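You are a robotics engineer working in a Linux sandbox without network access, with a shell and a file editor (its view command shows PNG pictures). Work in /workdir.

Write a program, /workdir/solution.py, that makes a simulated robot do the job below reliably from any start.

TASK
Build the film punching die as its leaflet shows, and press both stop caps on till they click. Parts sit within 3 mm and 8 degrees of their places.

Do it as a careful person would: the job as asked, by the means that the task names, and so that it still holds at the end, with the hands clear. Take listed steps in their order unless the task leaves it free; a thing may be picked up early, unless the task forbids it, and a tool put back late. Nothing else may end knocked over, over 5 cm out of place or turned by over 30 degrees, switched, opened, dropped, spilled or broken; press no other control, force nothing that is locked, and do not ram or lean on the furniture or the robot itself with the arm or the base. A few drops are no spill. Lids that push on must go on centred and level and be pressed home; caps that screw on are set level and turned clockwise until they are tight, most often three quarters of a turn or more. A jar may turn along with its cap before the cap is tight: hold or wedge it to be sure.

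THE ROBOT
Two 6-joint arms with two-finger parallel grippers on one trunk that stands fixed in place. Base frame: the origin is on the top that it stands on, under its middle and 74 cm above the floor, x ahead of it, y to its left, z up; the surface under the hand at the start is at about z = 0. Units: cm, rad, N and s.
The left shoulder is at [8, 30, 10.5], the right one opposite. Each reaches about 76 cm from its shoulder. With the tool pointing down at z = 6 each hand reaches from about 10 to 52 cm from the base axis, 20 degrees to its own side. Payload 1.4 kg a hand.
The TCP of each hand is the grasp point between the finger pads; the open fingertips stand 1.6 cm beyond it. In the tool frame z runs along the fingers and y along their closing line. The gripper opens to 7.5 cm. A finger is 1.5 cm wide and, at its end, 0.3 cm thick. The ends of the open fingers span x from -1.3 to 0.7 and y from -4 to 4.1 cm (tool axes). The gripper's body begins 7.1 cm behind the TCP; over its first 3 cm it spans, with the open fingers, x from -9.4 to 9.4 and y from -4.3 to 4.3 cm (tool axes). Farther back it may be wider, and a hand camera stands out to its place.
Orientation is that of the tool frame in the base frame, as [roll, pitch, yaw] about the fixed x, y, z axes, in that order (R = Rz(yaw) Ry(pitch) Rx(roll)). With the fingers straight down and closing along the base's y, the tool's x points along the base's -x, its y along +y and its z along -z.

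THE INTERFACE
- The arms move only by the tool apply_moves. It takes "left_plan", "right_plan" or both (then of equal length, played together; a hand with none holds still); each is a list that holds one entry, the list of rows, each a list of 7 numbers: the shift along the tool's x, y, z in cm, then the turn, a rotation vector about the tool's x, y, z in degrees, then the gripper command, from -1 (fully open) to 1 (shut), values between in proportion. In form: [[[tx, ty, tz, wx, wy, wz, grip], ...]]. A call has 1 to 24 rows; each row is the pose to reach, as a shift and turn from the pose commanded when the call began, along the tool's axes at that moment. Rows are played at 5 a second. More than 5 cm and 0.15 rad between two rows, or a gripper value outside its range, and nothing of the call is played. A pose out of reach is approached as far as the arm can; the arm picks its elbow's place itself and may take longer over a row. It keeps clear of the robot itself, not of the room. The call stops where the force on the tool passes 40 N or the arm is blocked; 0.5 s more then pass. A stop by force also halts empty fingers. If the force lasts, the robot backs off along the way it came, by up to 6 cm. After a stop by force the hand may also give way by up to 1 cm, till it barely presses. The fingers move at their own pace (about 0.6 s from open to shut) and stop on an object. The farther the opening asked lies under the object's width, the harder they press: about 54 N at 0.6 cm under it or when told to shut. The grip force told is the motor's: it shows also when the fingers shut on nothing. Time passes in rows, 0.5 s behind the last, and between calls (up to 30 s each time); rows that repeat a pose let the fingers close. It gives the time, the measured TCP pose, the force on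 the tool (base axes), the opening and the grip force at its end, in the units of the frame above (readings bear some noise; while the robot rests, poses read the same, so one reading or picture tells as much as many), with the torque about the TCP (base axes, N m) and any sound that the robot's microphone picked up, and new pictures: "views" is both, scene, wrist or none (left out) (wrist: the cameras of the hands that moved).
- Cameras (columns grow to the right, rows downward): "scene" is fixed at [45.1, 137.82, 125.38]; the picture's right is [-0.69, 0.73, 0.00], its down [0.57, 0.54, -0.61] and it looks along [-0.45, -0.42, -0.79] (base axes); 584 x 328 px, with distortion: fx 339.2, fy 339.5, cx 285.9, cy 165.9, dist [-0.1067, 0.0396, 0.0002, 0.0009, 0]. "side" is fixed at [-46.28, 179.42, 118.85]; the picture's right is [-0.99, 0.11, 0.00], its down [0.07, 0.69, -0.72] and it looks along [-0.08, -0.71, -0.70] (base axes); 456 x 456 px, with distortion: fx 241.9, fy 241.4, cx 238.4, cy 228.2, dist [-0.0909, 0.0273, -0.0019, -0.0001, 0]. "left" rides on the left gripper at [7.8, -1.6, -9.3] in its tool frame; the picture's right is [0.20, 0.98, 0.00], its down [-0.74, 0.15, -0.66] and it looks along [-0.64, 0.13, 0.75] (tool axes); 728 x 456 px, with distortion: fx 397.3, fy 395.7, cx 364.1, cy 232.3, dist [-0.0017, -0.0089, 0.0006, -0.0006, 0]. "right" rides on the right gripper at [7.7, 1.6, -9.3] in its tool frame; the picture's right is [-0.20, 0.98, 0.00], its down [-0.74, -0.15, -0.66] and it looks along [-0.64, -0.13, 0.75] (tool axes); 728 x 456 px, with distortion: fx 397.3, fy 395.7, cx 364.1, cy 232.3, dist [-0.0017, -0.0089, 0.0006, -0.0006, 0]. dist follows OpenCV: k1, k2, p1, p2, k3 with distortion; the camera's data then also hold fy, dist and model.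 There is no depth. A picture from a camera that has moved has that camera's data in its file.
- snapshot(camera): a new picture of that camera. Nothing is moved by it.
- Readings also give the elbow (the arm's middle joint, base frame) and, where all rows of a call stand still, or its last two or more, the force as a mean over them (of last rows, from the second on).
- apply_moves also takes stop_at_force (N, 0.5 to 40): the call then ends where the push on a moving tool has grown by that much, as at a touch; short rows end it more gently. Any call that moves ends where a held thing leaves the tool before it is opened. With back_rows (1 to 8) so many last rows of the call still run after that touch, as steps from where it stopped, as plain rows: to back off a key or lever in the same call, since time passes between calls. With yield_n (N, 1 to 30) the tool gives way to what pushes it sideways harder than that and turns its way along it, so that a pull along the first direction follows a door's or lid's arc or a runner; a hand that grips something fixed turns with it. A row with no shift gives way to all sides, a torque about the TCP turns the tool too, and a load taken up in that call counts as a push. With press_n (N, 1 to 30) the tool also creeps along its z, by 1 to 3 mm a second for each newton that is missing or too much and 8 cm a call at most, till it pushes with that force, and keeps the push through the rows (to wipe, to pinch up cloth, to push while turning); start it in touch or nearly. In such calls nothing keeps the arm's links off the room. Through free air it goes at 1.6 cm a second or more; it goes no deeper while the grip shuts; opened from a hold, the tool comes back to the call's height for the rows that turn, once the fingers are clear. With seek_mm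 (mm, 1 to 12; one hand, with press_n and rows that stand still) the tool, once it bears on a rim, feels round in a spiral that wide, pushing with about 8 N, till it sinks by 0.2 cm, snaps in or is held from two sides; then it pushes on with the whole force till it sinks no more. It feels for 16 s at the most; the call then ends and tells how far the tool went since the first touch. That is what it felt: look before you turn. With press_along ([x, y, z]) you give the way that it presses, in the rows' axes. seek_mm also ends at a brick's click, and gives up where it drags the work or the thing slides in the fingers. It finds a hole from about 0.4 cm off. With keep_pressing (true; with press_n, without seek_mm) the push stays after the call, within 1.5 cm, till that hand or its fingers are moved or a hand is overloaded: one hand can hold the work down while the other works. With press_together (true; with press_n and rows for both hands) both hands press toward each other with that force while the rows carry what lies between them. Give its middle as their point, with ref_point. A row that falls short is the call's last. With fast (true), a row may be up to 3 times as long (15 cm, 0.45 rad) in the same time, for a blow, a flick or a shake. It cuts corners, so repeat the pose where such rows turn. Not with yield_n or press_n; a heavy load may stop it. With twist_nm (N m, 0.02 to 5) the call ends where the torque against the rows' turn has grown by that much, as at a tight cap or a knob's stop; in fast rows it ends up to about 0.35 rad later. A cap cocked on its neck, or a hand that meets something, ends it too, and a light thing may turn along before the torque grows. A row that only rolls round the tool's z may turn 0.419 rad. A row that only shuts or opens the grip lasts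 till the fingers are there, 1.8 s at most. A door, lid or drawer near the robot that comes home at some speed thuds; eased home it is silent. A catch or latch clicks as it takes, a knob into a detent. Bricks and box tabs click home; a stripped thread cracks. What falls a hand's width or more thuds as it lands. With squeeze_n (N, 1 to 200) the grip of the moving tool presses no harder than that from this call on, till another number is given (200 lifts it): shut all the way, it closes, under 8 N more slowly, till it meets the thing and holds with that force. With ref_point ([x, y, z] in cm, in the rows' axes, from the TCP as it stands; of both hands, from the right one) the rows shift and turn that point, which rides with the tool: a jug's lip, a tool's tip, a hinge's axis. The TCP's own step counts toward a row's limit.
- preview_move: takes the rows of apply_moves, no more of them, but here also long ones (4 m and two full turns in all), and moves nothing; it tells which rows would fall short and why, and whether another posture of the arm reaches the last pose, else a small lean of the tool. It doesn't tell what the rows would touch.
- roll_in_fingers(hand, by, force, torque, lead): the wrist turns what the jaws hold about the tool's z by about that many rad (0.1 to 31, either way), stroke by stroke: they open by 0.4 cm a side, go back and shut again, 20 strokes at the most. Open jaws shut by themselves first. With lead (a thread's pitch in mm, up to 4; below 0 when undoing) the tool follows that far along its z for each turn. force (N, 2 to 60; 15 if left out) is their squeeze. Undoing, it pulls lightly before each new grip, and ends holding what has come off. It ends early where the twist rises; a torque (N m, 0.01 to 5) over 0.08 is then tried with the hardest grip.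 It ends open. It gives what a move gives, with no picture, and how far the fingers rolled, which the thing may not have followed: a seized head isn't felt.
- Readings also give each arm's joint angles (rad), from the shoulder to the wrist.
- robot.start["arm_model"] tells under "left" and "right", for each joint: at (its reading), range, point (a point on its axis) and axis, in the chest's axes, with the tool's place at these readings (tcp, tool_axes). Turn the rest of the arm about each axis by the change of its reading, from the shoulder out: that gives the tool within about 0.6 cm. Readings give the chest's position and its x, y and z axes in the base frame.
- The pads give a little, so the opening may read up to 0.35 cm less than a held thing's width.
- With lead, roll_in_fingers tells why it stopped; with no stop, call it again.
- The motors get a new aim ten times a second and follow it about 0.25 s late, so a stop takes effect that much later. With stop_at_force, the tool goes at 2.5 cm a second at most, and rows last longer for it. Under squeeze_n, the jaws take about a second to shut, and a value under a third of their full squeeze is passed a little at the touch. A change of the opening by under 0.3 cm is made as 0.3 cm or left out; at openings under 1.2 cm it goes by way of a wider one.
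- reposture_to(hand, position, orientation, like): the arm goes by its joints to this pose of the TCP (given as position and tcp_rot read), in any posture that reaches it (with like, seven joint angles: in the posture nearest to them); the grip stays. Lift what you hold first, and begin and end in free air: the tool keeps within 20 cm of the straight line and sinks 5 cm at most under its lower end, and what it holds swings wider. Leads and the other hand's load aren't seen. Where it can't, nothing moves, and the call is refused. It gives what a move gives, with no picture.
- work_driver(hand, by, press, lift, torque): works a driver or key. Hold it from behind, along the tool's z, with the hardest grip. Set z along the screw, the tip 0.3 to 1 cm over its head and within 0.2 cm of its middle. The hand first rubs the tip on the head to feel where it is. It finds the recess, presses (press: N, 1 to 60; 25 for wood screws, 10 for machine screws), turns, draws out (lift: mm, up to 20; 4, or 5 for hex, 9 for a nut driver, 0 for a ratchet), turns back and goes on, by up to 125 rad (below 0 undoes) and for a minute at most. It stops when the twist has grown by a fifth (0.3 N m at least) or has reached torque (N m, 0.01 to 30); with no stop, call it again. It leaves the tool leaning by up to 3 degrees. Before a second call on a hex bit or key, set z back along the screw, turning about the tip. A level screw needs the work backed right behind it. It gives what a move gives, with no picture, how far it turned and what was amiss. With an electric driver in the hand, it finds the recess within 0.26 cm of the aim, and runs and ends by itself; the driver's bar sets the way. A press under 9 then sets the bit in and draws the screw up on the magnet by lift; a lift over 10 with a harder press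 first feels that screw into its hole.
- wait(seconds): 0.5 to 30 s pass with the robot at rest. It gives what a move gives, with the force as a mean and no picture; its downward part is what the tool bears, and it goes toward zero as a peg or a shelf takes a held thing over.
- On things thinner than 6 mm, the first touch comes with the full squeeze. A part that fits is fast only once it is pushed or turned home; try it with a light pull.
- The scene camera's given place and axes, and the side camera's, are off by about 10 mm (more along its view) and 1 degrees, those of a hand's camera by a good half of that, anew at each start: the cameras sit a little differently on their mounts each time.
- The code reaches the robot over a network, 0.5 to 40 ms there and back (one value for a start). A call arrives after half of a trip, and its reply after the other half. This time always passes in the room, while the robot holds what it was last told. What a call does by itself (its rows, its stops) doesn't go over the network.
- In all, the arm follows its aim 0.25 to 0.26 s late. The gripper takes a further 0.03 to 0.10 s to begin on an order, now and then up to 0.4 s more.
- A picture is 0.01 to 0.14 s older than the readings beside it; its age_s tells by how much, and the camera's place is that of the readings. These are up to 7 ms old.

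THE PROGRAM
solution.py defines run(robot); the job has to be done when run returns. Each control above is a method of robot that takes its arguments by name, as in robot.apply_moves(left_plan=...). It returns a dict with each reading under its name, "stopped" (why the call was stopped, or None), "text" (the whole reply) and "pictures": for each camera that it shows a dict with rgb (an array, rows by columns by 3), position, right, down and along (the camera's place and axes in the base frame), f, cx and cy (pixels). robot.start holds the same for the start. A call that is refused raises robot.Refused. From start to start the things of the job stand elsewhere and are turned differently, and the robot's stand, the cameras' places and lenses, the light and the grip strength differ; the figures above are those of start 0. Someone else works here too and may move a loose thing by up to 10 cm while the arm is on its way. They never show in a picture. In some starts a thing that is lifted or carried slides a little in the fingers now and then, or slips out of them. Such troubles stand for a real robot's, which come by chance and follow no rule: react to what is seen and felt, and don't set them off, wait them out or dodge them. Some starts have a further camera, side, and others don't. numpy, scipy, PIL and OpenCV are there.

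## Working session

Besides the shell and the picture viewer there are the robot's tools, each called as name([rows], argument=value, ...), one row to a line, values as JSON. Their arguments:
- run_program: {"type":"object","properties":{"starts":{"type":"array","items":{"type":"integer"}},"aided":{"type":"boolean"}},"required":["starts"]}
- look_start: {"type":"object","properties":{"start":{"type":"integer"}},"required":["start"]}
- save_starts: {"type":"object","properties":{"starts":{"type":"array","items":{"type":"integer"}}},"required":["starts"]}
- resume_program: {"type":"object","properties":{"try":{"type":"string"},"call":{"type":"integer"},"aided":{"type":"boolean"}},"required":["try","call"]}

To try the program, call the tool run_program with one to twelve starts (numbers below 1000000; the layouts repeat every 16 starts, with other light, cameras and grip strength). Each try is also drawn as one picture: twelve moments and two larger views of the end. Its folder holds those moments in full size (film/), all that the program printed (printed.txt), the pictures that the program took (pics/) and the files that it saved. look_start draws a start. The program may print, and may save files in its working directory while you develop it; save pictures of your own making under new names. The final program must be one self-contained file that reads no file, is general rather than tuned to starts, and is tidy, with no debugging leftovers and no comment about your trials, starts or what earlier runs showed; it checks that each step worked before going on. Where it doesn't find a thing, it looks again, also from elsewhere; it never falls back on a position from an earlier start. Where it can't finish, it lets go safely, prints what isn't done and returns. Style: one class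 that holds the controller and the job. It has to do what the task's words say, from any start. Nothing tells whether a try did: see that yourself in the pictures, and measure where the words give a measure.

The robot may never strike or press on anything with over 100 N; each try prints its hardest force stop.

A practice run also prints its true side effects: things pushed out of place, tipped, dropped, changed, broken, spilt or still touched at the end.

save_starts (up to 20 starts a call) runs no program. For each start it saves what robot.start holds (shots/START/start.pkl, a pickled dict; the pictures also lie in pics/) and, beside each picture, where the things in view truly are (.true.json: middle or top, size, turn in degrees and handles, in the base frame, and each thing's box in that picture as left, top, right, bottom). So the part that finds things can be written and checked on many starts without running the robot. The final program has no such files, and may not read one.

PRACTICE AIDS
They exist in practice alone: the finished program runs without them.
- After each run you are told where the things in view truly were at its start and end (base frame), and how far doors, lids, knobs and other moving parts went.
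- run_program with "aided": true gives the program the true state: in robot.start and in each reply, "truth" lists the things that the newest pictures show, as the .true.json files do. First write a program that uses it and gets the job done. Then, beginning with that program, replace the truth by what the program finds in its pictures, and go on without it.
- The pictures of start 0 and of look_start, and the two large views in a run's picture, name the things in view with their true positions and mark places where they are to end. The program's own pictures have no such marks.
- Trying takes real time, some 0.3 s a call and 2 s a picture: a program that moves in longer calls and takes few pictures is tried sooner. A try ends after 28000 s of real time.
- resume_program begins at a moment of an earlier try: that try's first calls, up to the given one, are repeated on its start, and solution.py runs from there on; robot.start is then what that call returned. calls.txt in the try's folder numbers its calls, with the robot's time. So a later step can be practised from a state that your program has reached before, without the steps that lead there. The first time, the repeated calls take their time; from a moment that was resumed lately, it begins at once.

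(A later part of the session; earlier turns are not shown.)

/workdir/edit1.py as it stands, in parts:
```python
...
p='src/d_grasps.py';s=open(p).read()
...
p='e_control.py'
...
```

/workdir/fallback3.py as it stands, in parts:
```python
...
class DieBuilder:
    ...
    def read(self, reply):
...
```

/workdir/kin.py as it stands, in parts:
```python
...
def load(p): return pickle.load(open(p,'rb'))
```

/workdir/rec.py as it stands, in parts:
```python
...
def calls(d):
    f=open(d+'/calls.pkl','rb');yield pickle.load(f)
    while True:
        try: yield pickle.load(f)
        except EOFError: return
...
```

```bash
cd /workdir && cat src/e_control.py | sed -n 1,260p
```

```text
# ---------------------------------------------------------------- the controller and the job

HOME = np.array([0.0, -0.3, 1.62, 1.44, 1.57, 0.0])
TRAVEL = np.array([-0.1, 1.7, 1.44, 1.57])
# Views from above: the side that the camera looks to, and the arm's heading (inward is positive).
SWEEP = ((1, -0.2), (1, 0.4), (1, 0.85), (-1, 1.15), (-1, 0.6), (-1, 0.0))
OUTER_SWEEP = ((-1, -0.6), (-1, -1.2), (1, -1.5), (1, -0.85))
# How far each search for a part shifts the stations' headings.
VEERS = (0, 0, 0.25, -0.25, 0)
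# How a dropped plate may lie: its roll, its pitch and the height of what is under its lowest edge.
LEANS = ([(roll, 0, 0) for roll in (0.3, -0.3, 0.55, -0.55)] + [(0, pitch, 0) for pitch in (0.2, -0.2, 0.4, -0.4)]
         + [(roll, pitch, z) for z in (2.5, 5.5) for roll, pitch in ((0, 0), (0.35, 0), (-0.35, 0), (0, 0.25), (0, -0.25))] + [(0, 0, 8.5)])
MARKS = ("base", "rack", "die plate", "guide plate", "top plate", *UPTURNED)
TIGHT, HEAVY = ("dowel", "cap"), ("die plate", "guide plate")
CARRY_HEIGHT, WORK_RADIUS = 6.5, 49
GOOD_FIT, FAIR_FIT = 0.75, 0.55
ROUNDS, TAPS = 18, 14
REGRASP_COST = 4.0
MOST_FORCE = 39


def overhead(side, heading):
    return HOME + (heading, 0, 0, 0, -0.43 * side, 1.9 * side)


def grip_for(opening):
    return float(np.clip(1 - opening / 3.75, -1, 1))


def caught(off):
    """About how likely a guide's lead-in is to catch a part that comes down so far off its middle."""
    return np.exp(-0.5 * np.square(norm(off[..., :2]) / 0.1))


def rim_of(outline):
    """Points along an outline and in its middle, just over the bench."""
    rim = np.c_[outline, np.full(len(outline), 0.3)]
    return np.vstack([np.linspace(a, b, 1 + int(norm(b - a)), endpoint=False) for a, b in zip(rim, np.roll(rim, 1, 0))] + [[(0, 0, 0.3)]])


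def least_fit(thing):
    """The share of its edges that a picture has to show. The long sides of a plate also fit where it is shifted lengthwise."""
    return {"top plate": 0.8, "guide plate": 0.7, "die plate": 0.62}.get(thing.kind.part, FAIR_FIT - 0.1 * bool(thing.kind.then))


def nearest_alike(name, pose, to):
    """Of the poses in which a thing looks the same, the one turned most like another."""
    turned = yaw_of(inv(pose) @ to)
    step = 2 * np.pi / KINDS[name].turns if KINDS[name].turns else 1e-9
    return pose @ flat(0, 0, np.rint(turned / step) * step)


class Setback(Exception):
    """Something went amiss that a new attempt may mend."""


class DieBuilder:
    def __init__(self, robot):
        self.robot = robot
        self.arms = {hand: new_arm(robot.start, hand) for hand in HANDS}
        self.things, self.sightings, self.blanks, self.clicked, self.base = [], [], [], False, None
        self.random, self.whim = np.random.default_rng(0), 0.0
        self.read(robot.start)
        for hand, arm in self.arms.items():
            arm.hand, arm.aim, arm.grip, arm.held, arm.bench, arm.stations = hand, arm.joints, -1.0, None, None, {}
            arm.is_down, arm.balks = False, []
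            arm.view = new_view(robot.start["pictures"][hand])
            arm.mount = inv(forward(arm, arm.joints)[0]) @ arm.view.given

    # ------------------------------------------------------------ moving

    def read(self, reply):
        self.reply = reply
        for sound in re.findall(r"snap|click|pop", " ".join(re.findall(r"heard.*", reply.get("text", "")))):
            self.clicked = sound != "pop"
        for hand, arm in self.arms.items():
            if hand + "_position" in reply:
                pose = frame(Rotation.from_euler("xyz", reply[hand + "_tcp_rot"]).as_matrix(), reply[hand + "_position"])
                arm.joints = inverse(arm, pose, np.array(reply[hand + "_joint angles"])[JOINTS], arm.low - 0.1, arm.high + 0.1)[0]
                arm.opening, arm.force = reply[hand + "_gripper_width"], np.array(reply[hand + "_ft_force"])

    @staticmethod
    def rows(arm, path, grip):
        steps = twist(inv(forward(arm, arm.aim)[0]) @ forward(arm, np.array(path))[0])
        for before, turn in zip(steps[:, 3:], steps[1:, 3:]):
            turn -= 2 * np.pi * unit(turn) * (norm(turn - before) > np.pi)
        return {arm.hand + "_plan": [[[*map(float, step[:3]), *map(float, step[3:] / DEG), grip] for step in steps]]}

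    def play(self, arm, path, **options):
        """Plays a list of joint angles, one a row. True if the arm was not stopped on the way."""
        for first in range(0, len(path), 24):
            part = path[first:first + 24]
            self.read(self.robot.apply_moves(**self.rows(arm, part, arm.grip), views="none", **options))
            stopped = self.reply["stopped"] or "out of reach" in self.reply["text"]
            arm.aim = arm.joints if stopped else part[-1]
            if arm.held and arm.opening < arm.width - 0.4:
                thing, arm.held = arm.held, None
                thing.state, thing.pose = "lost", self.tool(arm) @ arm.hold
                raise Setback(f"the {thing.kind.part} slipped out of the fingers")
            if stopped:
                return False
        return True

    @staticmethod
    def swing(arm, start, end, pace=1.0):
        """Rows that turn the joints evenly from start to end, easing in and out."""
        poses = forward(arm, np.linspace(start, end, 21))[0]
        steps = twist(inv(poses[:-1]) @ poses[1:])
        count = int(20 * 1.3 * max(norm(steps[:, :3]).max() / 4.8, norm(steps[:, 3:]).max() / 0.145) / pace) + 1
        speed = np.minimum(1, np.minimum(np.arange(count) + 1, count - np.arange(count)) / (1 + min(3, count // 4)))
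        return [start + (end - start) * part for part in np.cumsum(speed) / speed.sum()]

    @staticmethod
    def line(arm, start, end, step=1.5):
        """Rows that take the tool straight from start to end."""
        first, last = forward(arm, np.array([start, end]))[0]
        whole = twist(inv(first) @ last)
        parts = np.linspace(0, 1, int(max(norm(whole[:3]) / step, norm(whole[3:]) / 0.08)) + 2)[1:]
        poses = np.array([first @ untwist(whole * part) for part in parts])
        return list(inverse(arm, poses, start + np.outer(parts, end - start), arm.low - 0.1, arm.high + 0.1)[0])

    def open_to(self, arm, opening, **options):
        arm.grip = grip_for(opening)
        self.play(arm, [arm.aim] * 4, **options)

    def tool(self, arm):
        return true_tool(arm, arm.joints)

    def move(self, arm, tool, step=1.0, **options):
        """Moves straight to a tool pose, allowing for how far the arm now rests from its aim."""
        aim = np.clip(arm.aim + joints_for(arm, tool, arm.joints)[0] - arm.joints, arm.low + 0.005, arm.high - 0.005)
        return self.play(arm, self.line(arm, arm.aim, aim, step) + [aim], **options)

    def settle(self, arm, tool, within=0.08, tries=3):
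        """Moves warily to a tool pose and corrects till the readings agree with it. Friction may pass
        for a touch, so a hand that stays far off gets two firmer tries."""
        for k in range(tries + 2):
            self.move(arm, tool, 0.5, stop_at_force=15 if k < tries else 22)
            off = twist(inv(self.tool(arm)) @ tool)
            if norm(off[:3]) < within and norm(off[3:]) < within / 8 or k >= tries - 1 and norm(off[:3]) < 0.9:
                return
        arm.balks.append(tool)
        raise Setback("the hand does not get to its place")

    def press(self, arm, tool, force, slack=0.35):
        """Pushes down to a tool pose with a force. The joints' friction may pass for a touch, so it pushes again till the
        hand gets no further, and somewhat harder while the hand is more than the slack too high. True if it met something."""
        most = min(force + 10, MOST_FORCE)
        for _ in range(6):
            before, deep = self.tool(arm)[2, 3], shift(z=-1 - force / 4) @ tool
            if self.move(arm, deep, max(0.2, (before - deep[2, 3]) / 21), stop_at_force=force) or self.clicked:
                break
            if before - self.tool(arm)[2, 3] < 0.12:
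                if self.tool(arm)[2, 3] < tool[2, 3] + slack or force >= most:
                    break
                force = min(force + 5, most)
        met = "force" in (self.reply["stopped"] or "")
        self.relax(arm)
        return met

    def slide(self, arm, step):
        """Takes the fingertips down till they just touch, and on by a level step. The wrist gives way, so it goes in legs."""
        self.press(arm, shift(z=-0.9) @ self.tool(arm), 8)
        end, way = shift(*step) @ self.tool(arm), unit(step)
        for _ in range(8):
            rest = (end - self.tool(arm))[:3, 3] @ way
            if rest < 0.7 or not self.move(arm, shift(*way * min(3.5 - rest, 0)) @ end, 0.4, stop_at_force=20):
                break

    def relax(self, arm):
        """Takes off the pressure that is left where the aim lies far beyond the hand."""
        if norm(np.subtract(*forward(arm, np.array([arm.aim, arm.joints]))[0][:, :3, 3])) > 1.5:
            self.play(arm, self.line(arm, arm.aim, arm.joints))

    def lift(self, arm, rise):
        """Rises straight up."""
        tool = shift(z=rise) @ self.tool(arm)
        aim = np.clip(joints_for(arm, shift(z=0.4) @ tool, arm.joints)[0], arm.low + 0.005, arm.high - 0.005)
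        path = self.line(arm, arm.aim, arm.joints) + self.line(arm, arm.joints, aim, 0.6) + [aim]
        if self.play(arm, path) and self.tool(arm)[2, 3] < tool[2, 3] - 0.2:
            self.move(arm, tool, 0.6)

    def make_way(self, arm):
        for other in self.arms.values():
            if other is not arm and abs(other.aim[0]) > 0.05:
                self.play(other, self.swing(other, other.aim, HOME))

    def come_down(self, arm, tool, rise):
        """To a rise over a tool pose, by way of the travel posture. A heavy plate is carried low instead, where there is room."""
        self.make_way(arm)
        low = arm.is_down and arm.held and arm.held.name in HEAVY and self.low_way(arm, tool)
        if not low:
            self.go_up(arm)
        travel, overhead, near, _ = self.way_down(arm, tool, rise)
        arm.is_down = True
        if not self.play(arm, low or self.swing(arm, arm.aim, travel) + self.swing(arm, travel, overhead, 0.7) + self.swing(arm, overhead, near, 0.4) + [near]):
            arm.balks.append(tool)
            raise Setback("the arm was stopped on its way")
        if low:
            self.settle(arm, shift(z=CARRY_HEIGHT - (tool @ arm.hold)[2, 3]) @ tool, 0.9, 1)
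        self.move(arm, shift(z=rise) @ tool)

    def go_up(self, arm, rise=0.0):
        """Straight up by a rise, and on to the travel posture."""
        if arm.is_down:
            travel, overhead, _, _ = self.way_down(arm, self.tool(arm), rise)
            if rise and self.tool(arm)[2, 3] < 14:
                self.lift(arm, rise)
            arm.is_down = not self.play(arm, self.swing(arm, arm.aim, overhead, 0.4) + self.swing(arm, overhead, travel, 0.7))

    # ------------------------------------------------------------ looking

    def look(self, arm):
        """A picture of the resting hand's camera, with the place that the calibration gives it."""
        view = new_view(self.robot.snapshot(camera=arm.hand)["pictures"][arm.hand])
        view.hand, view.joints, view.opening, view.labels = arm.hand, arm.joints, arm.opening, None
        view.riders = [(hand_shape(arm.opening + 0.6 * bool(arm.held)), np.eye(4))] + ([(arm.held.kind.shape, arm.hold)] if arm.held else [])
        self.settle_view(view)
        return view

    def settle_view(self, view):
        view.tool = true_tool(self.arms[view.hand], view.joints)
        view.camera = view.tool @ self.arms[view.hand].mount

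    def labelled(self, view):
        if view.labels is None:
            arm = self.arms[view.hand]
            view.labels = colour_labels(view, arm.bench, [(shape, inv(arm.mount) @ pose) for shape, pose in view.riders])
        return view, view.camera

    def sight(self, view, movers, without=()):
        """What fit takes: these shapes in a view, with the hand and the other things in front of them."""
        riders = view.riders[:1] if any(t.state == "held" for t in without) else view.riders
        blockers = [(shape, view.tool @ pose) for shape, pose in riders]
        blockers += [(t.kind.shape, t.pose) for t in self.things if t.state not in ("held", "lost") and all(t is not other for other in without)
                     and min(norm(t.pose[:2, 3] - pose[:2, 3]) for _, pose in movers) < 22]
        return view, view.camera, movers, blockers

    def fit_thing(self, view, name, pose, spread, without=()):
        found = fit([self.sight(view, [(KINDS[name].shape, pose)], without)], pose, np.array(spread))
        found.pose = found.move @ pose
        return found

    def named(self, name, state=None):
        return [t for t in self.things if t.kind.part == name and state in (None, t.state)]

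    def add_thing(self, name, pose, state="loose"):
        self.things.append(Bag(name=name, kind=KINDS[name], pose=pose, state=state, mark=Bag(pose=pose), on=None, set_down=False, troubles=0))
        return self.things[-1]

    def note_sighting(self, view, thing, found):
        self.sightings.append(new_sighting(self.arms[view.hand], view, view.camera, thing.mark, found.pose, found.info))

    def recalibrate(self):
        """Fits the arms and marks anew; what sits on the base or the rack goes along with it."""
        calibrate(self.arms, self.sightings)
        for thing in self.things:
            if thing.name in MARKS and thing.state in ("fixed", "loose") and thing.mark:
```

```bash
cd /workdir && python3 - <<'E'
import cv2,glob,numpy as np
d='runs/059_start1011/pics/'
ims=[]
for n in [129,136,149,158,167,175,189,211,217,235,246,254,270,289,329,334]:
    im=cv2.imread(glob.glob(d+'%03d_*.png'%n)[0]); im=cv2.resize(im,(400,250)); cv2.putText(im,str(n),(5,20),0,0.7,(0,255,255),2); ims.append(im)
cv2.imwrite('v/s1011.png',np.vstack([np.hstack(ims[i:i+4]) for i in range(0,16,4)]))
E
sed -n 118,160p runs/059_start1011/calls.txt | tr '\n' ';'
```

```text
118 187.9 s apply_moves;119 187.9 s snapshot;120 188.9 s apply_moves;121 189.9 s apply_moves;122 190.8 s apply_moves;123 190.8 s snapshot;124 192.3 s apply_moves;125 193.3 s apply_moves;126 193.4 s snapshot;127 197.8 s apply_moves;128 202.6 s apply_moves;129 207.5 s apply_moves;130 212.6 s apply_moves;131 217.5 s apply_moves;132 219.2 s apply_moves;133 219.3 s snapshot;134 221.1 s apply_moves;135 222.0 s apply_moves;136 223.4 s apply_moves;137 224.3 s apply_moves;138 225.6 s apply_moves;139 226.6 s apply_moves;140 227.5 s apply_moves;141 227.5 s snapshot;142 229.7 s apply_moves;143 230.7 s apply_moves;144 233.6 s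 apply_moves;145 234.2 s preview_move;146 238.6 s apply_moves;147 239.5 s apply_moves;148 239.5 s snapshot;149 241.4 s apply_moves;150 242.4 s apply_moves;151 246.8 s apply_moves;152 248.2 s apply_moves;153 249.2 s apply_moves;154 250.7 s apply_moves;155 253.4 s apply_moves;156 255.8 s apply_moves;157 255.9 s preview_move;158 261.2 s apply_moves;159 262.2 s apply_moves;160 263.1 s apply_moves;
```

View /workdir/v/s1011.png

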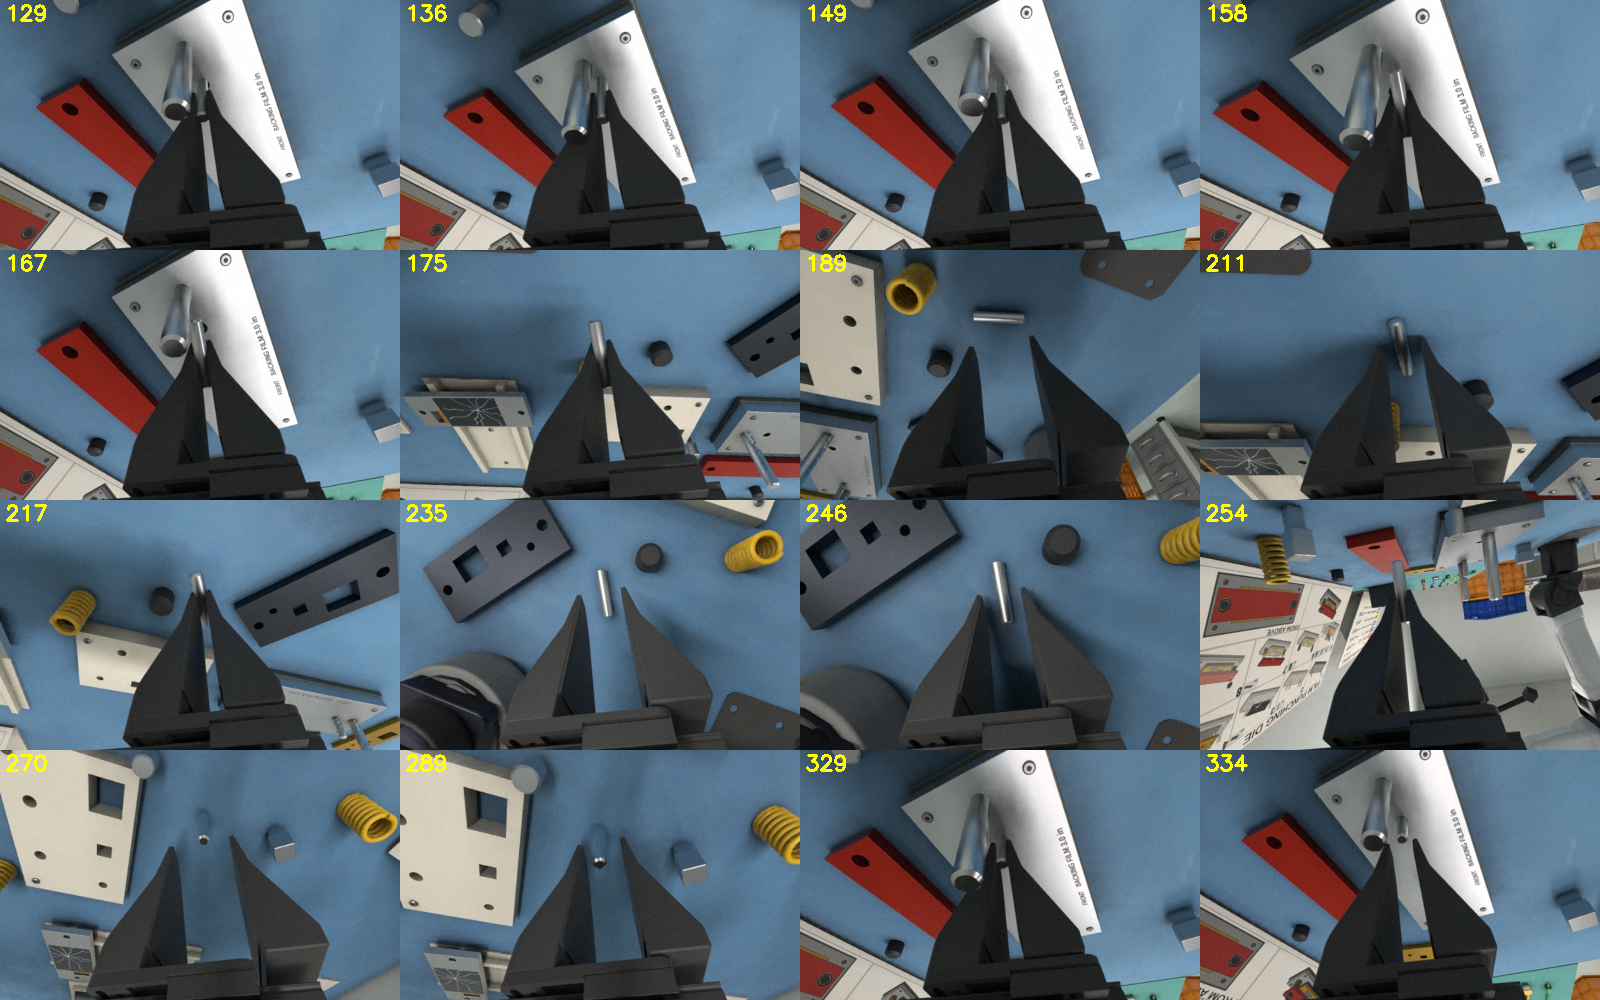

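```bash
cd /workdir && cat > chk.py <<'E'
import cv2,glob,json,sys,numpy as np
OFF=[0,-30,-10,-30,-40,0,-20,-40,-40,-40,-10,-30,-10,-30,-40,-30]
run=sys.argv[1]; A=[];B=[]
for d in sorted(glob.glob(f'runs/{run}_start*')):
    s=int(d.split('start')[1]); Y=40.5+OFF[s%16]
    fs=[f for f in sorted(glob.glob(d+'/pics/*.json'),key=lambda f:int(f.split('/')[-1].split('_')[0])) if not f.split('/')[-1].startswith('000')]
    P=[]
    for f in fs:
        j=json.load(open(f)); p=np.array(j['position']); a=np.array(j['along'])
        P.append((f[:-5]+'.png',p,p+12*a))
    # top plate carried over the base: first high picture near base middle with much red
    def red(f):
        im=cv2.imread(f).astype(int)[40:300,200:560]
        return np.mean((im[...,2]>1.8*im[...,1])&(im[...,2]>60))
    k=next(i for i,(f,p,g) in enumerate(P) if i>50 and np.hypot(g[0]-27.5,g[1]-Y)<7 and 19.5<p[2]<30 and red(f)>0.2)
    k=max(i for i in range(k) if np.hypot(P[i][2][0]-27.5,abs(P[i][2][1]-Y)-7.8)<2.2 and P[i][1][2]>16.5)
    for L,f in ((A,P[k][0]),(B,P[-1][0])):
        im=cv2.resize(cv2.imread(f),(640,400),interpolation=cv2.INTER_AREA); cv2.putText(im,f"{s} {f.split('/')[-1][:-4]}",(5,22),0,0.7,(0,255,255),2); L.append(im)
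for L,n in ((A,'A'),(B,'B')):
    while len(L)%3: L.append(L[0]*0)
    cv2.imwrite(f'v/chk{n}.png',np.vstack([np.hstack(L[i:i+3]) for i in range(0,len(L),3)]))
E
python3 chk.py 059
```

```text
Traceback (most recent call last):
  File "/workdir/chk.py", line 15, in <module>
    k=next(i for i,(f,p,g) in enumerate(P) if i>50 and np.hypot(g[0]-27.5,g[1]-Y)<7 and 19.5<p[2]<30 and red(f)>0.2)
StopIteration
```

View /workdir/v/chkA.png

```text
The path /workdir/v/chkA.png does not exist. Please provide a valid path.
```

View /workdir/v/chkB.png

```text
The path /workdir/v/chkB.png does not exist. Please provide a valid path.
```

```bash
cd /workdir && python3 - <<'E'
s=open('chk.py').read()
a=s.index("    k=next("); b=s.index("    for L,f")
s=s[:a]+"""    near=[i for i,(f,p,g) in enumerate(P) if np.hypot(g[0]-27.5,abs(g[1]-Y)-7.8)<3.0 and p[2]>16.5]
    ends=[i for i in near if i+1 not in near]
    k=next((i for i in ends[::-1] if P[i][1][2]<18.6 and red(P[i][0])<0.12),ends[-4])
"""+s[b:]
open('chk.py','w').write(s)
E
python3 chk.py 059
```

```text
(no output)
```

View /workdir/v/chkA.png

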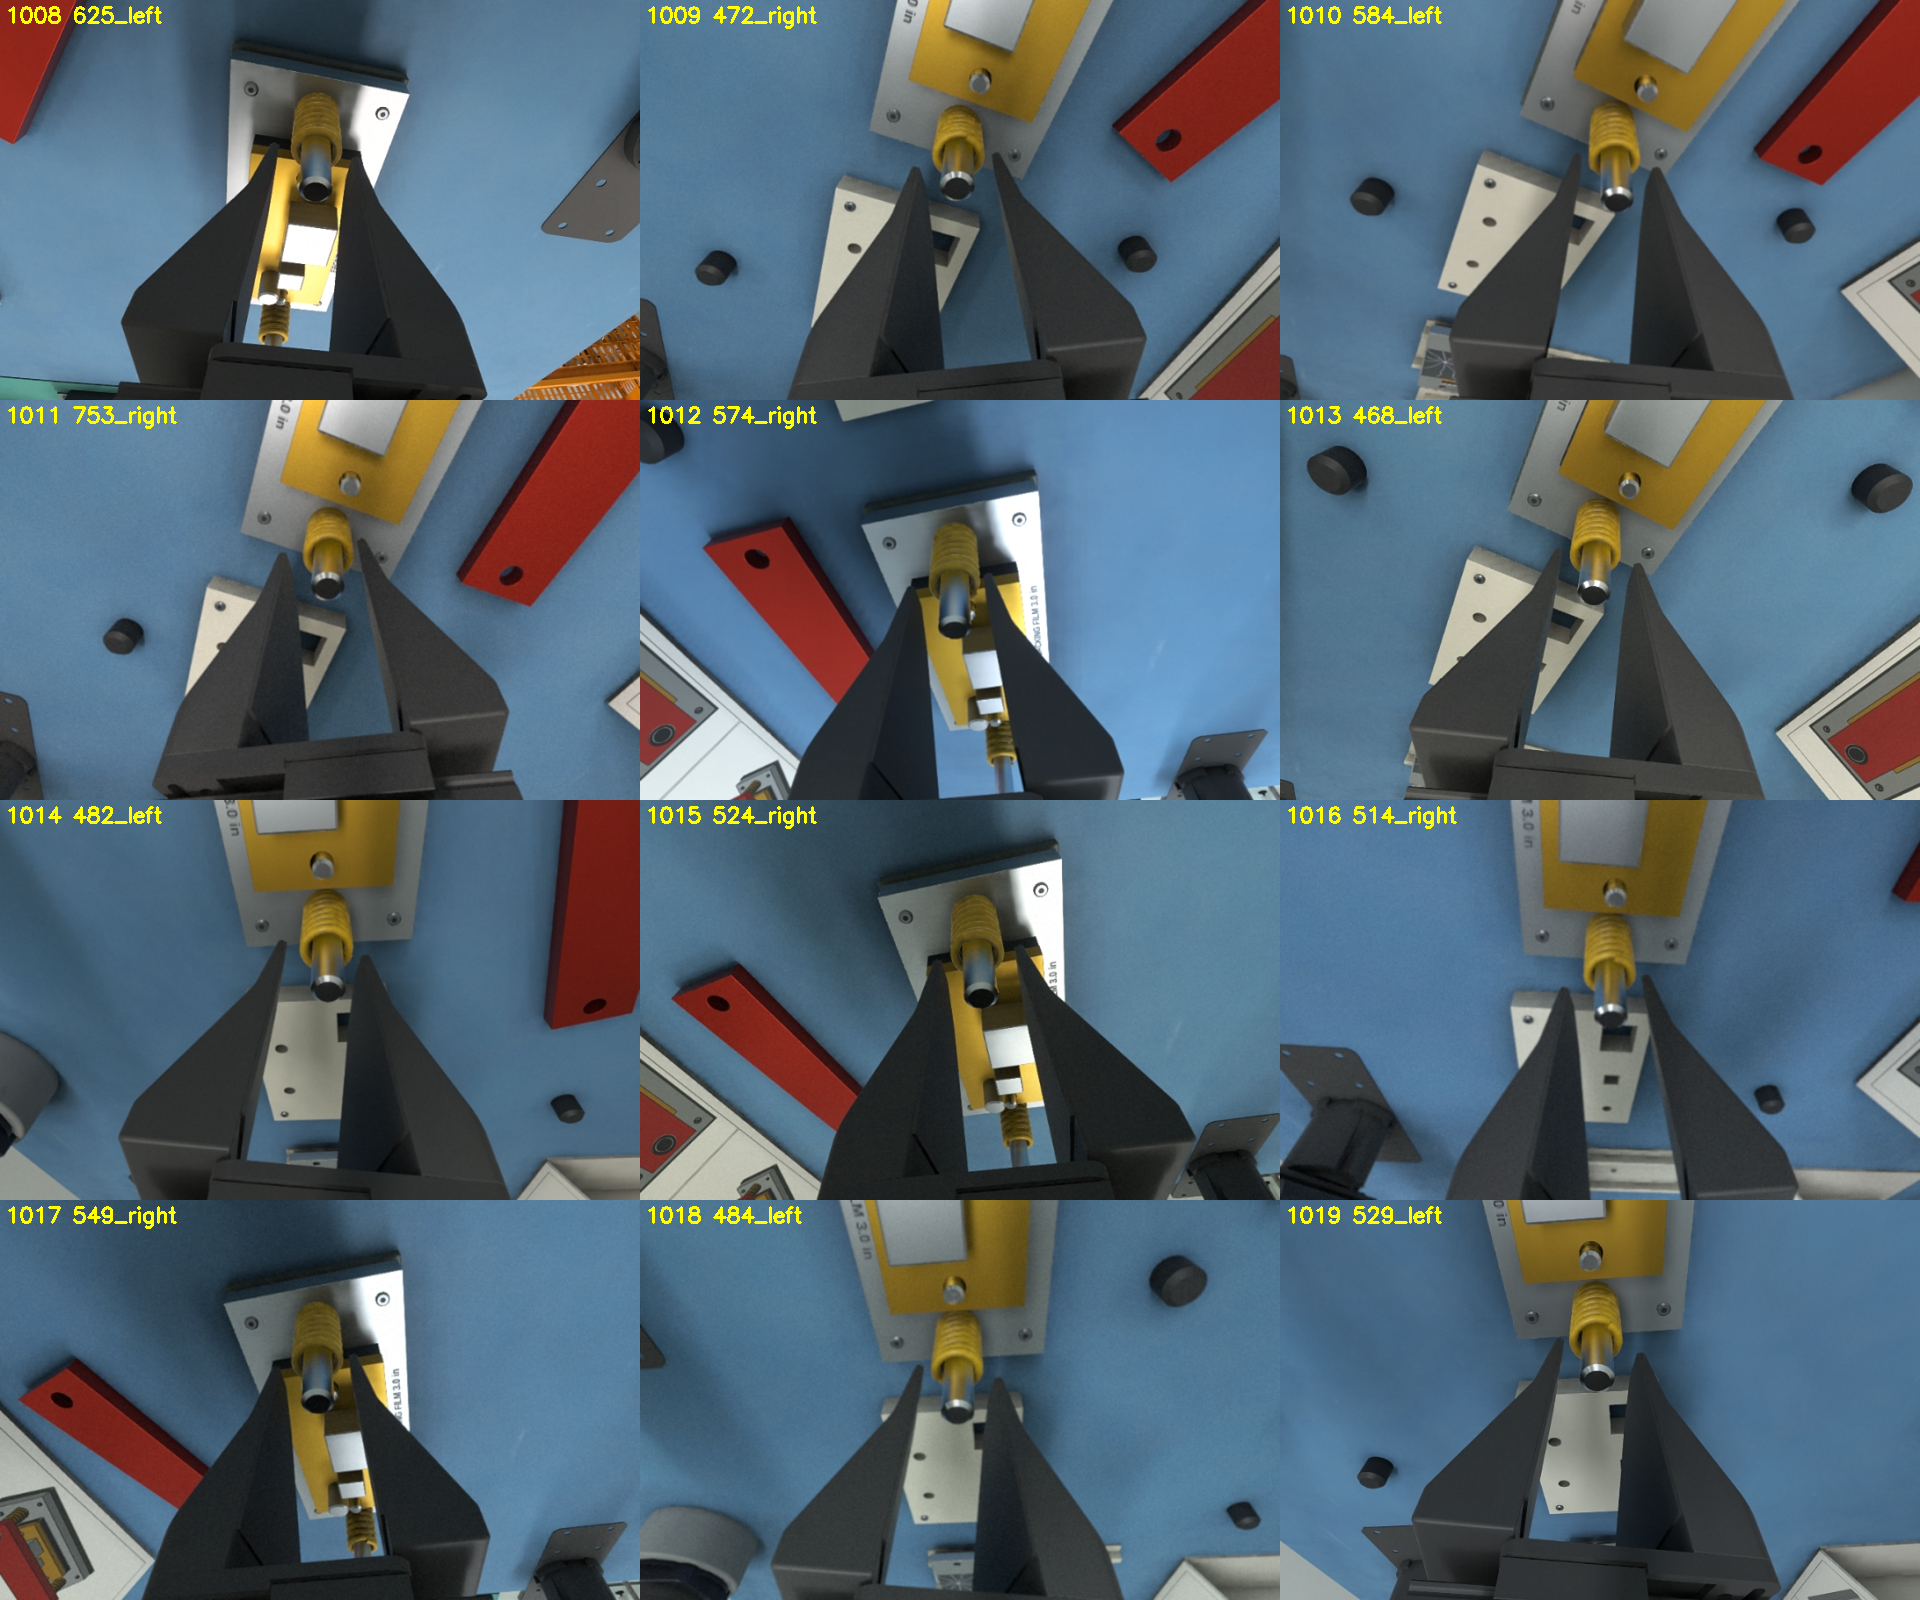

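View /workdir/v/chkB.png

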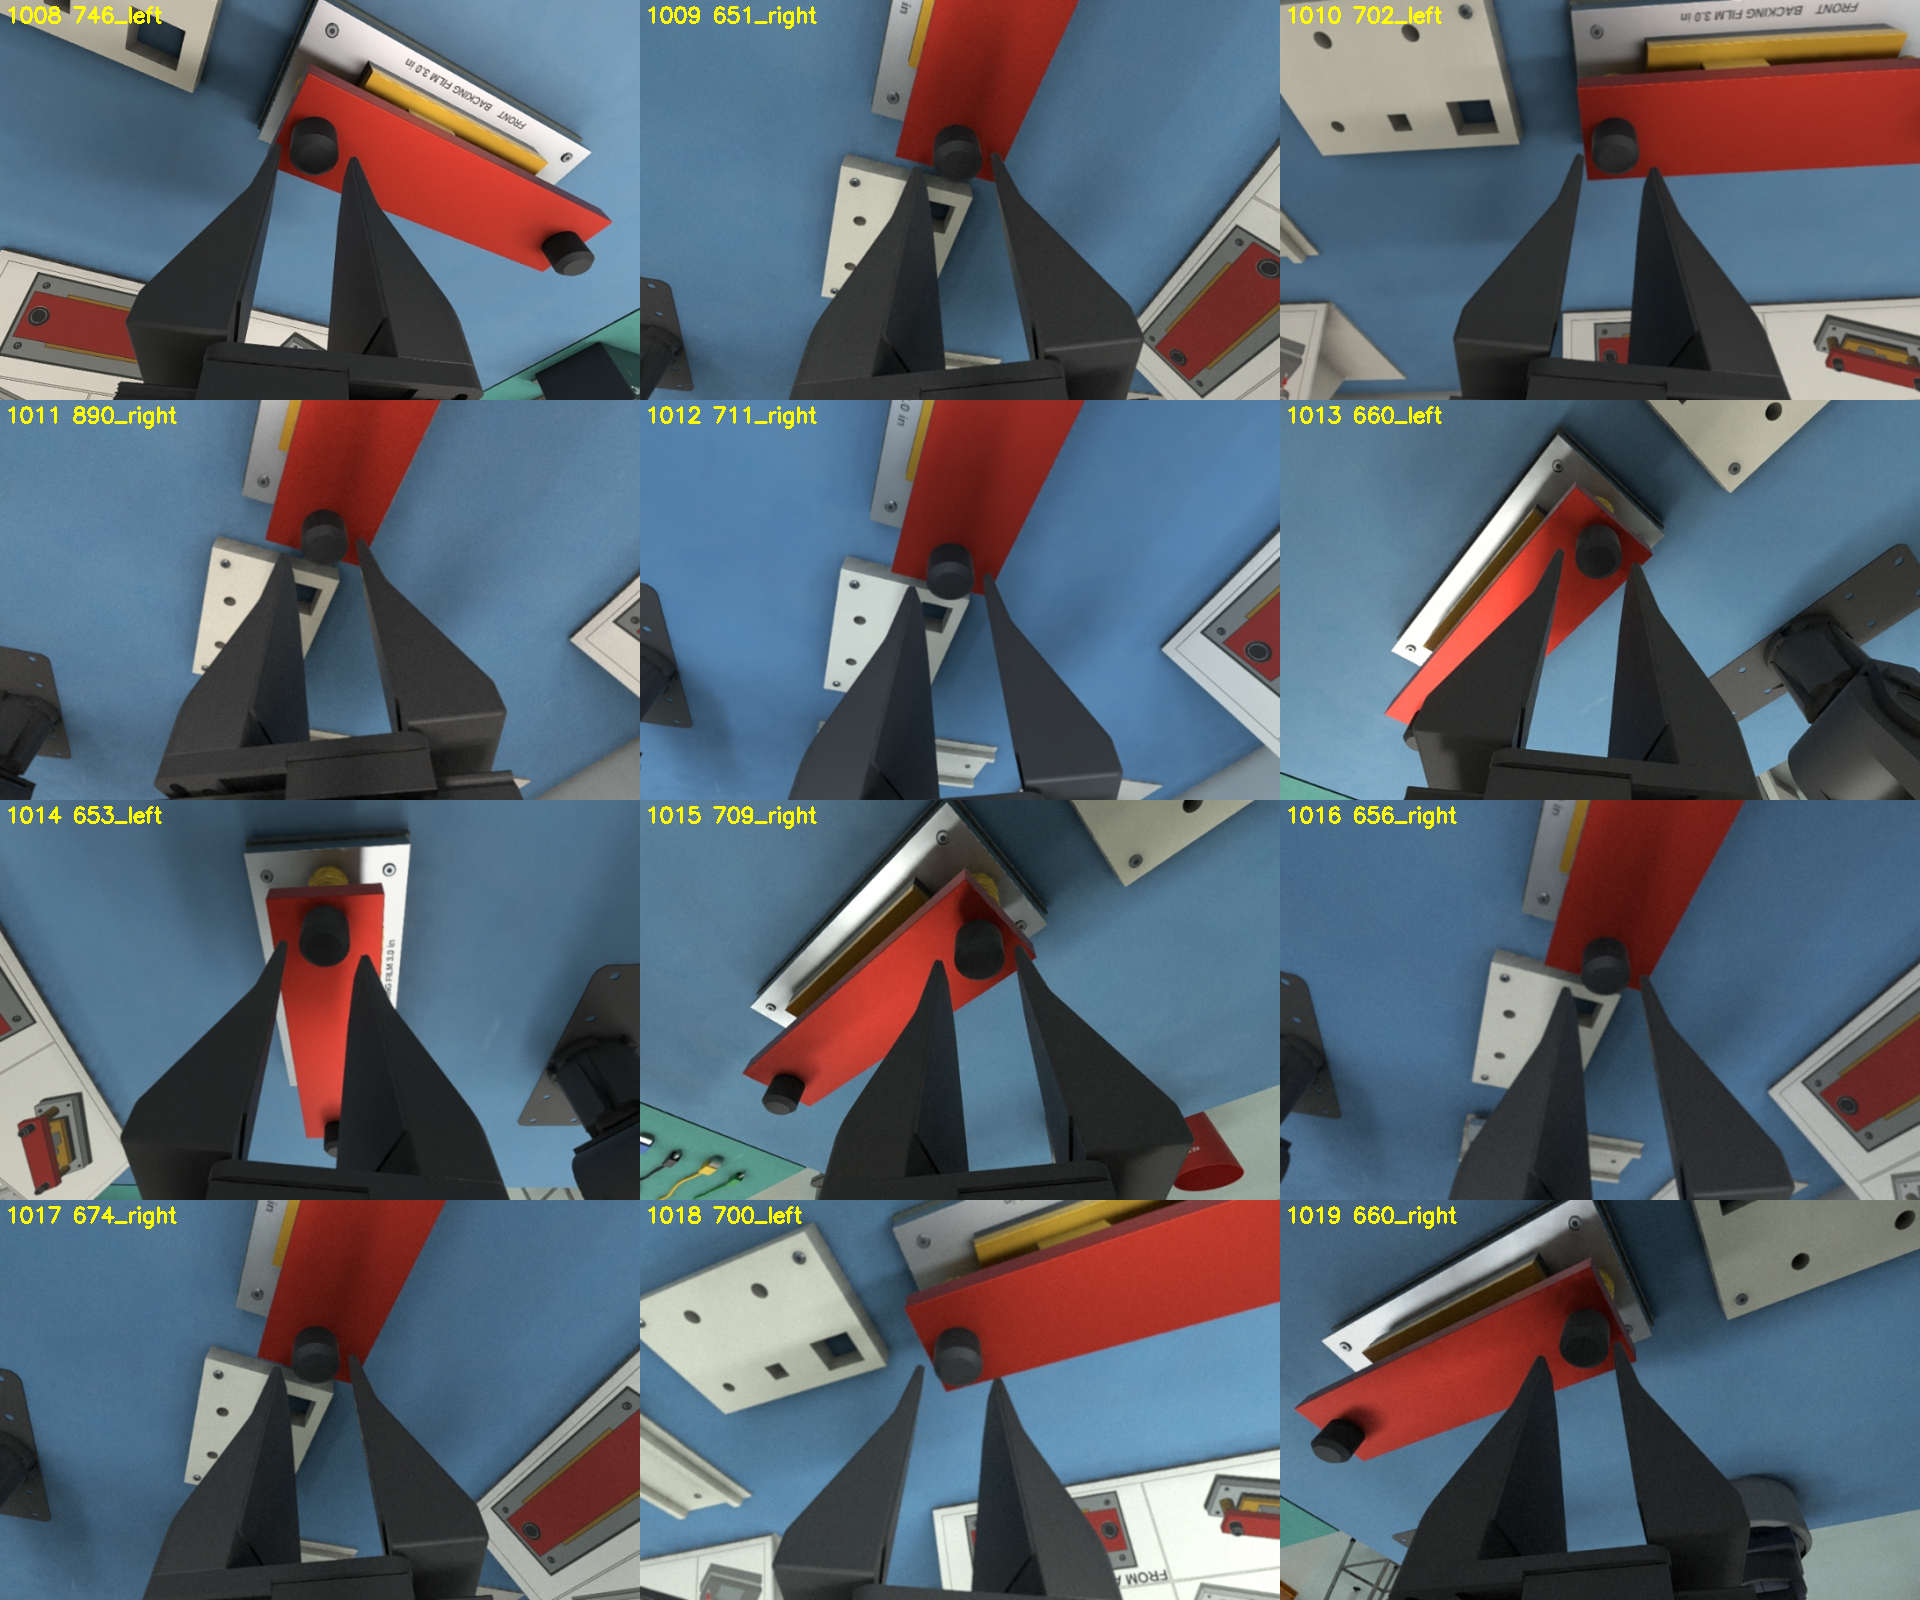

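```bash
cd /workdir && cat > chk2.py <<'E'
import cv2,glob,json,sys,numpy as np
OFF=[0,-30,-10,-30,-40,0,-20,-40,-40,-40,-10,-30,-10,-30,-40,-30]
run=sys.argv[1]; A=[]
for d in sorted(glob.glob(f'runs/{run}_start*')):
    s=int(d.split('start')[1]); Y=40.5+OFF[s%16]
    fs=[f for f in sorted(glob.glob(d+'/pics/*.json'),key=lambda f:int(f.split('/')[-1].split('_')[0])) if not f.split('/')[-1].startswith('000')]
    P=[]
    for f in fs:
        j=json.load(open(f)); p=np.array(j['position']); a=np.array(j['along'])
        P.append((f[:-5]+'.png',p,p+12*a,j))
    def red(f):
        im=cv2.imread(f).astype(int)[40:300,200:560]
        return np.mean((im[...,2]>1.8*im[...,1])&(im[...,2]>60))
    near=[i for i,(f,p,g,j) in enumerate(P) if np.hypot(g[0]-27.5,abs(g[1]-Y)-7.8)<3.0 and p[2]>16.5]
    ends=[i for i in near if i+1 not in near]
    k=next((i for i in ends[::-1] if P[i][1][2]<18.6 and red(P[i][0])<0.12),ends[-4])
    # pictures from the window punch's visit up to the second spring: best view of the small punches
    nb=[i for i,(f,p,g,j) in enumerate(P[:k+1]) if abs(g[0]-27.5)<5 and abs(g[1]-Y)<11 and 15<p[2]<26]
    groups=np.split(np.array(nb),np.where(np.diff(nb)>1)[0]+1)
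    cand=[i for g in groups[-3:] for i in g]
    def score(i):
        f,p,g,j=P[i]; im=cv2.imread(f); R=np.array([j['right'],j['down'],j['along']]); sc=0; px=[]
        for q in ((28.4,Y+3.3,5.9),(27.3,Y+1.3,5.9),(27.5,Y+5,4.8),(26.8,Y-1.95,5.9)):
            c=R@(np.array(q)-p); u,v=j['f']*c[:2]/c[2]+(j['cx'],j['cy']); px.append((u,v))
            if 30<u<698 and 20<v<436: sc+=min(np.percentile(im[int(v)-20:int(v)+20,int(u)-25:int(u)+25].max(-1),15),110)
        return sc,np.mean(px,0)
    i=max(cand,key=lambda i:score(i)[0]); u,v=score(i)[1]
    x=int(np.clip(u-200,0,328)); y=int(np.clip(v-150,0,156))
    im=cv2.resize(cv2.imread(P[i][0])[y:y+300,x:x+400],(480,360)); cv2.putText(im,f"{s} {P[i][0].split('/')[-1][:-4]}",(5,22),0,0.7,(0,255,255),2); A.append(im)
while len(A)%4: A.append(A[0]*0)
cv2.imwrite('v/chkC.png',np.vstack([np.hstack(A[i:i+4]) for i in range(0,len(A),4)]))
E
python3 chk2.py 059; cat stub.py; grep -n "stopped\|STOP" dbg.py
```

```text
import sys; sys.path.insert(0,'/workdir')
from dbg import *
def run(robot):
    go(robot,most=10)
```

View /workdir/v/chkC.png

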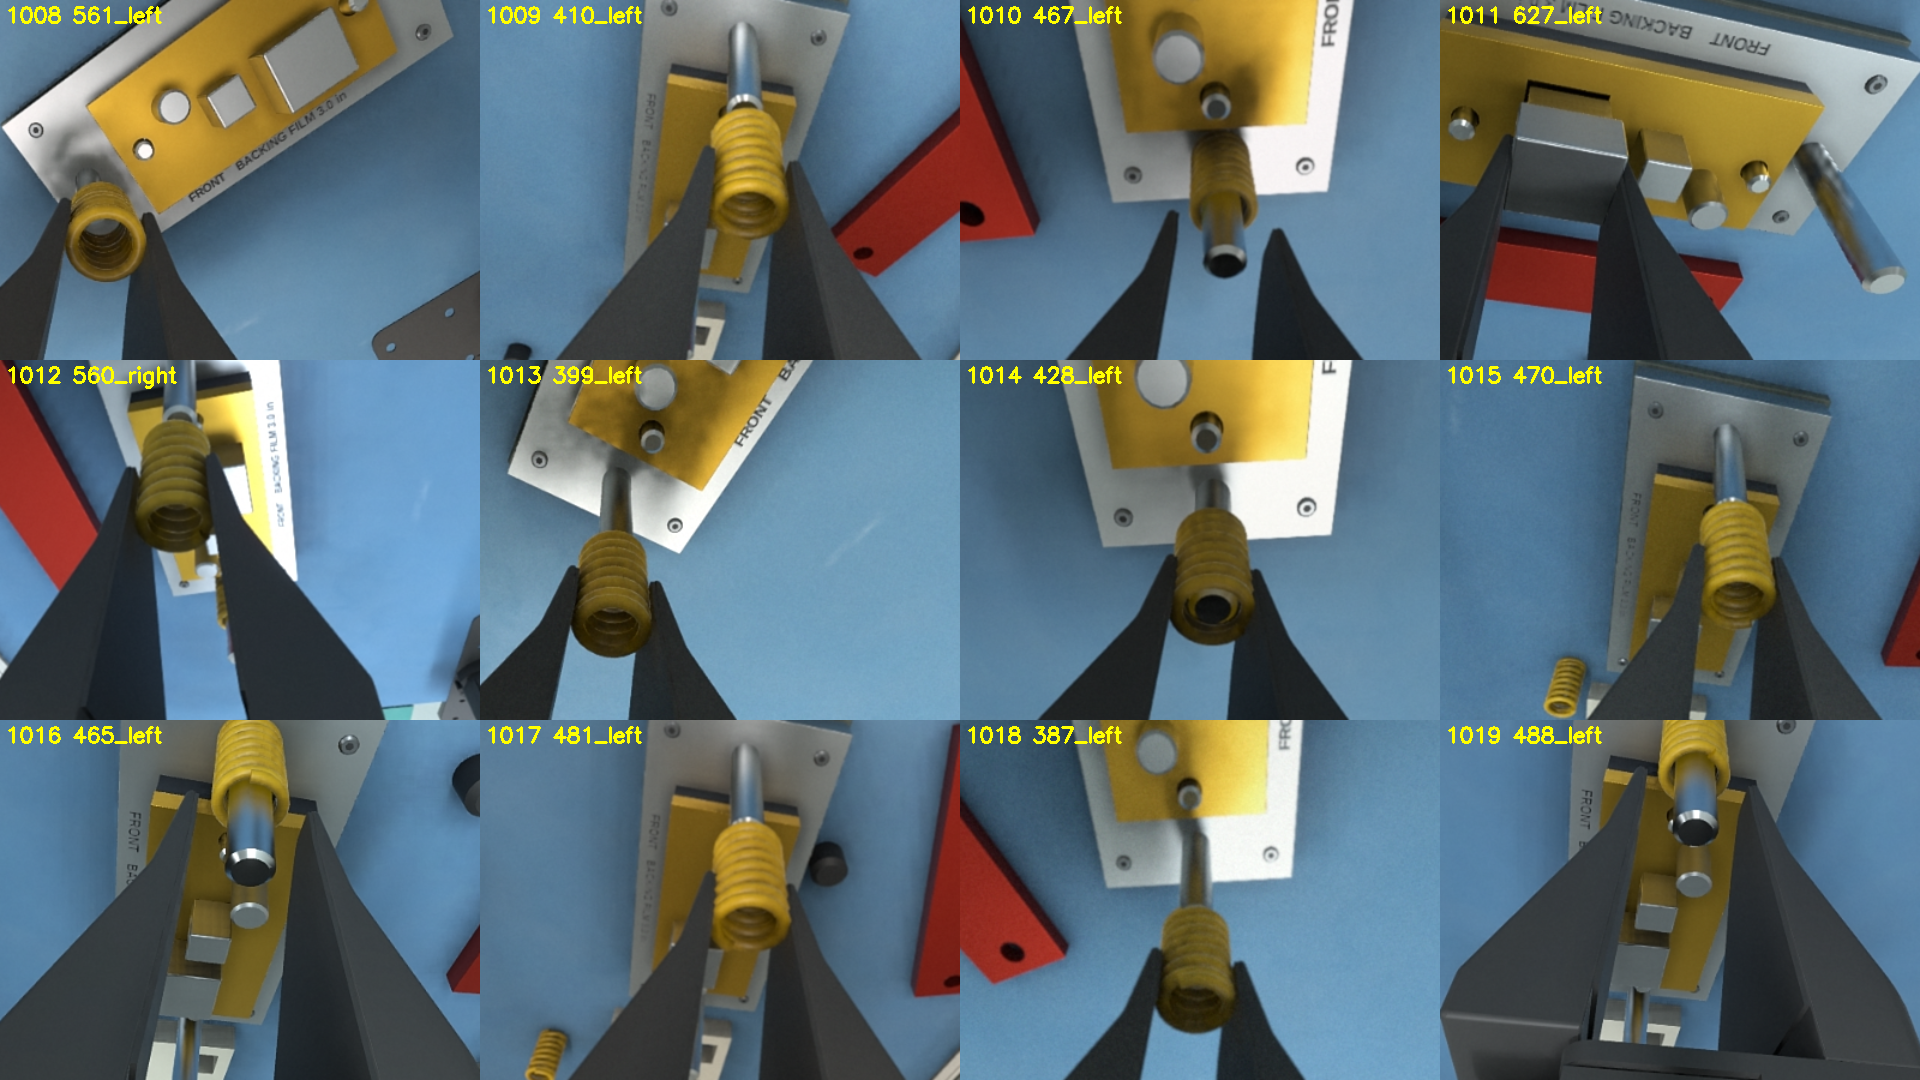

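```bash
cd /workdir && python3 - <<'E'
import re
s=open('chk2.py').read()
s=s.replace("    i=max(cand","""    if s not in (1009,1010,1013,1014,1018): continue
    w=[i for i,(f,p,g,j) in enumerate(P[:k+1]) if np.hypot(g[0]-27,g[1]-Y+1.95)<2.2 and 15<p[2]<20]
    cand=[i for i in w if i+1 not in w][-1:]
    i=max(cand""").replace("%4","%3").replace("i+4","i+3").replace("len(A),4","len(A),3")
exec(s.replace("run=sys.argv[1]","run='059'"))
E
python3 - <<'E'
L=[l.split() for l in open('/workdir/runs/059_start1011/calls.txt')]
t=0;o=[]
for n,tt,_,k in L[100:260]:
    o.append(f"{n}:{float(tt)-t:.1f}{'' if k=='apply_moves' else k[0].upper()}"); t=float(tt)
print(' '.join(o))
E
```

```text
101:158.1 102:0.0S 103:1.0 104:0.9 105:1.0 106:0.0S 107:2.2 108:1.7 109:0.0S 110:4.1 111:4.5 112:5.0 113:4.8 114:0.0S 115:1.4 116:1.4 117:0.9 118:0.9 119:0.0S 120:1.0 121:1.0 122:0.9 123:0.0S 124:1.5 125:1.0 126:0.1S 127:4.4 128:4.8 129:4.9 130:5.1 131:4.9 132:1.7 133:0.1S 134:1.8 135:0.9 136:1.4 137:0.9 138:1.3 139:1.0 140:0.9 141:0.0S 142:2.2 143:1.0 144:2.9 145:0.6P 146:4.4 147:0.9 148:0.0S 149:1.9 150:1.0 151:4.4 152:1.4 153:1.0 154:1.5 155:2.7 156:2.4 157:0.1P 158:5.3 159:1.0 160:0.9 161:0.0S 162:2.8 163:3.9P 164:0.0P 165:3.3P 166:0.0P 167:0.1P 168:0.0P 169:5.4 170:0.7 171:0.9 172:0.0S 173:2.5 174:0.0S 175:0.9 176:2.5 177:1.4 178:1.2 179:0.9 180:0.9 181:0.1S 182:1.5 183:2.8 184:2.3 185:2.9 186:1.0 187:0.0S 188:1.9 189:0.9 190:3.2 191:1.4 192:0.9 193:1.0 194:0.9 195:1.5 196:2.8 197:2.3 198:1.9P 199:0.0P 200:5.5 201:4.3 202:0.9 203:0.1S 204:2.4 205:1.0 206:0.0S 207:1.0 208:2.0 209:1.1 210:1.2 211:0.9 212:0.9 213:0.0S 214:1.6 215:2.7 216:4.4 217:5.3 218:2.1 219:1.0 220:0.0S 221:2.2 222:0.9 223:3.2 224:1.9 225:0.9 226:1.0 227:0.9 228:1.5 229:2.8 230:3.9 231:0.1P 232:5.4 233:2.6 234:0.9 235:0.1S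 236:2.8 237:2.5P 238:0.1P 239:3.1 240:0.9 241:0.0S 242:1.1 243:0.9 244:0.0S 245:2.2 246:1.1 247:2.8 248:2.2 249:1.8 250:0.9 251:0.9 252:1.0 253:0.0S 254:1.5 255:2.8 256:2.5 257:5.4 258:3.1 259:0.9 260:0.1S
```

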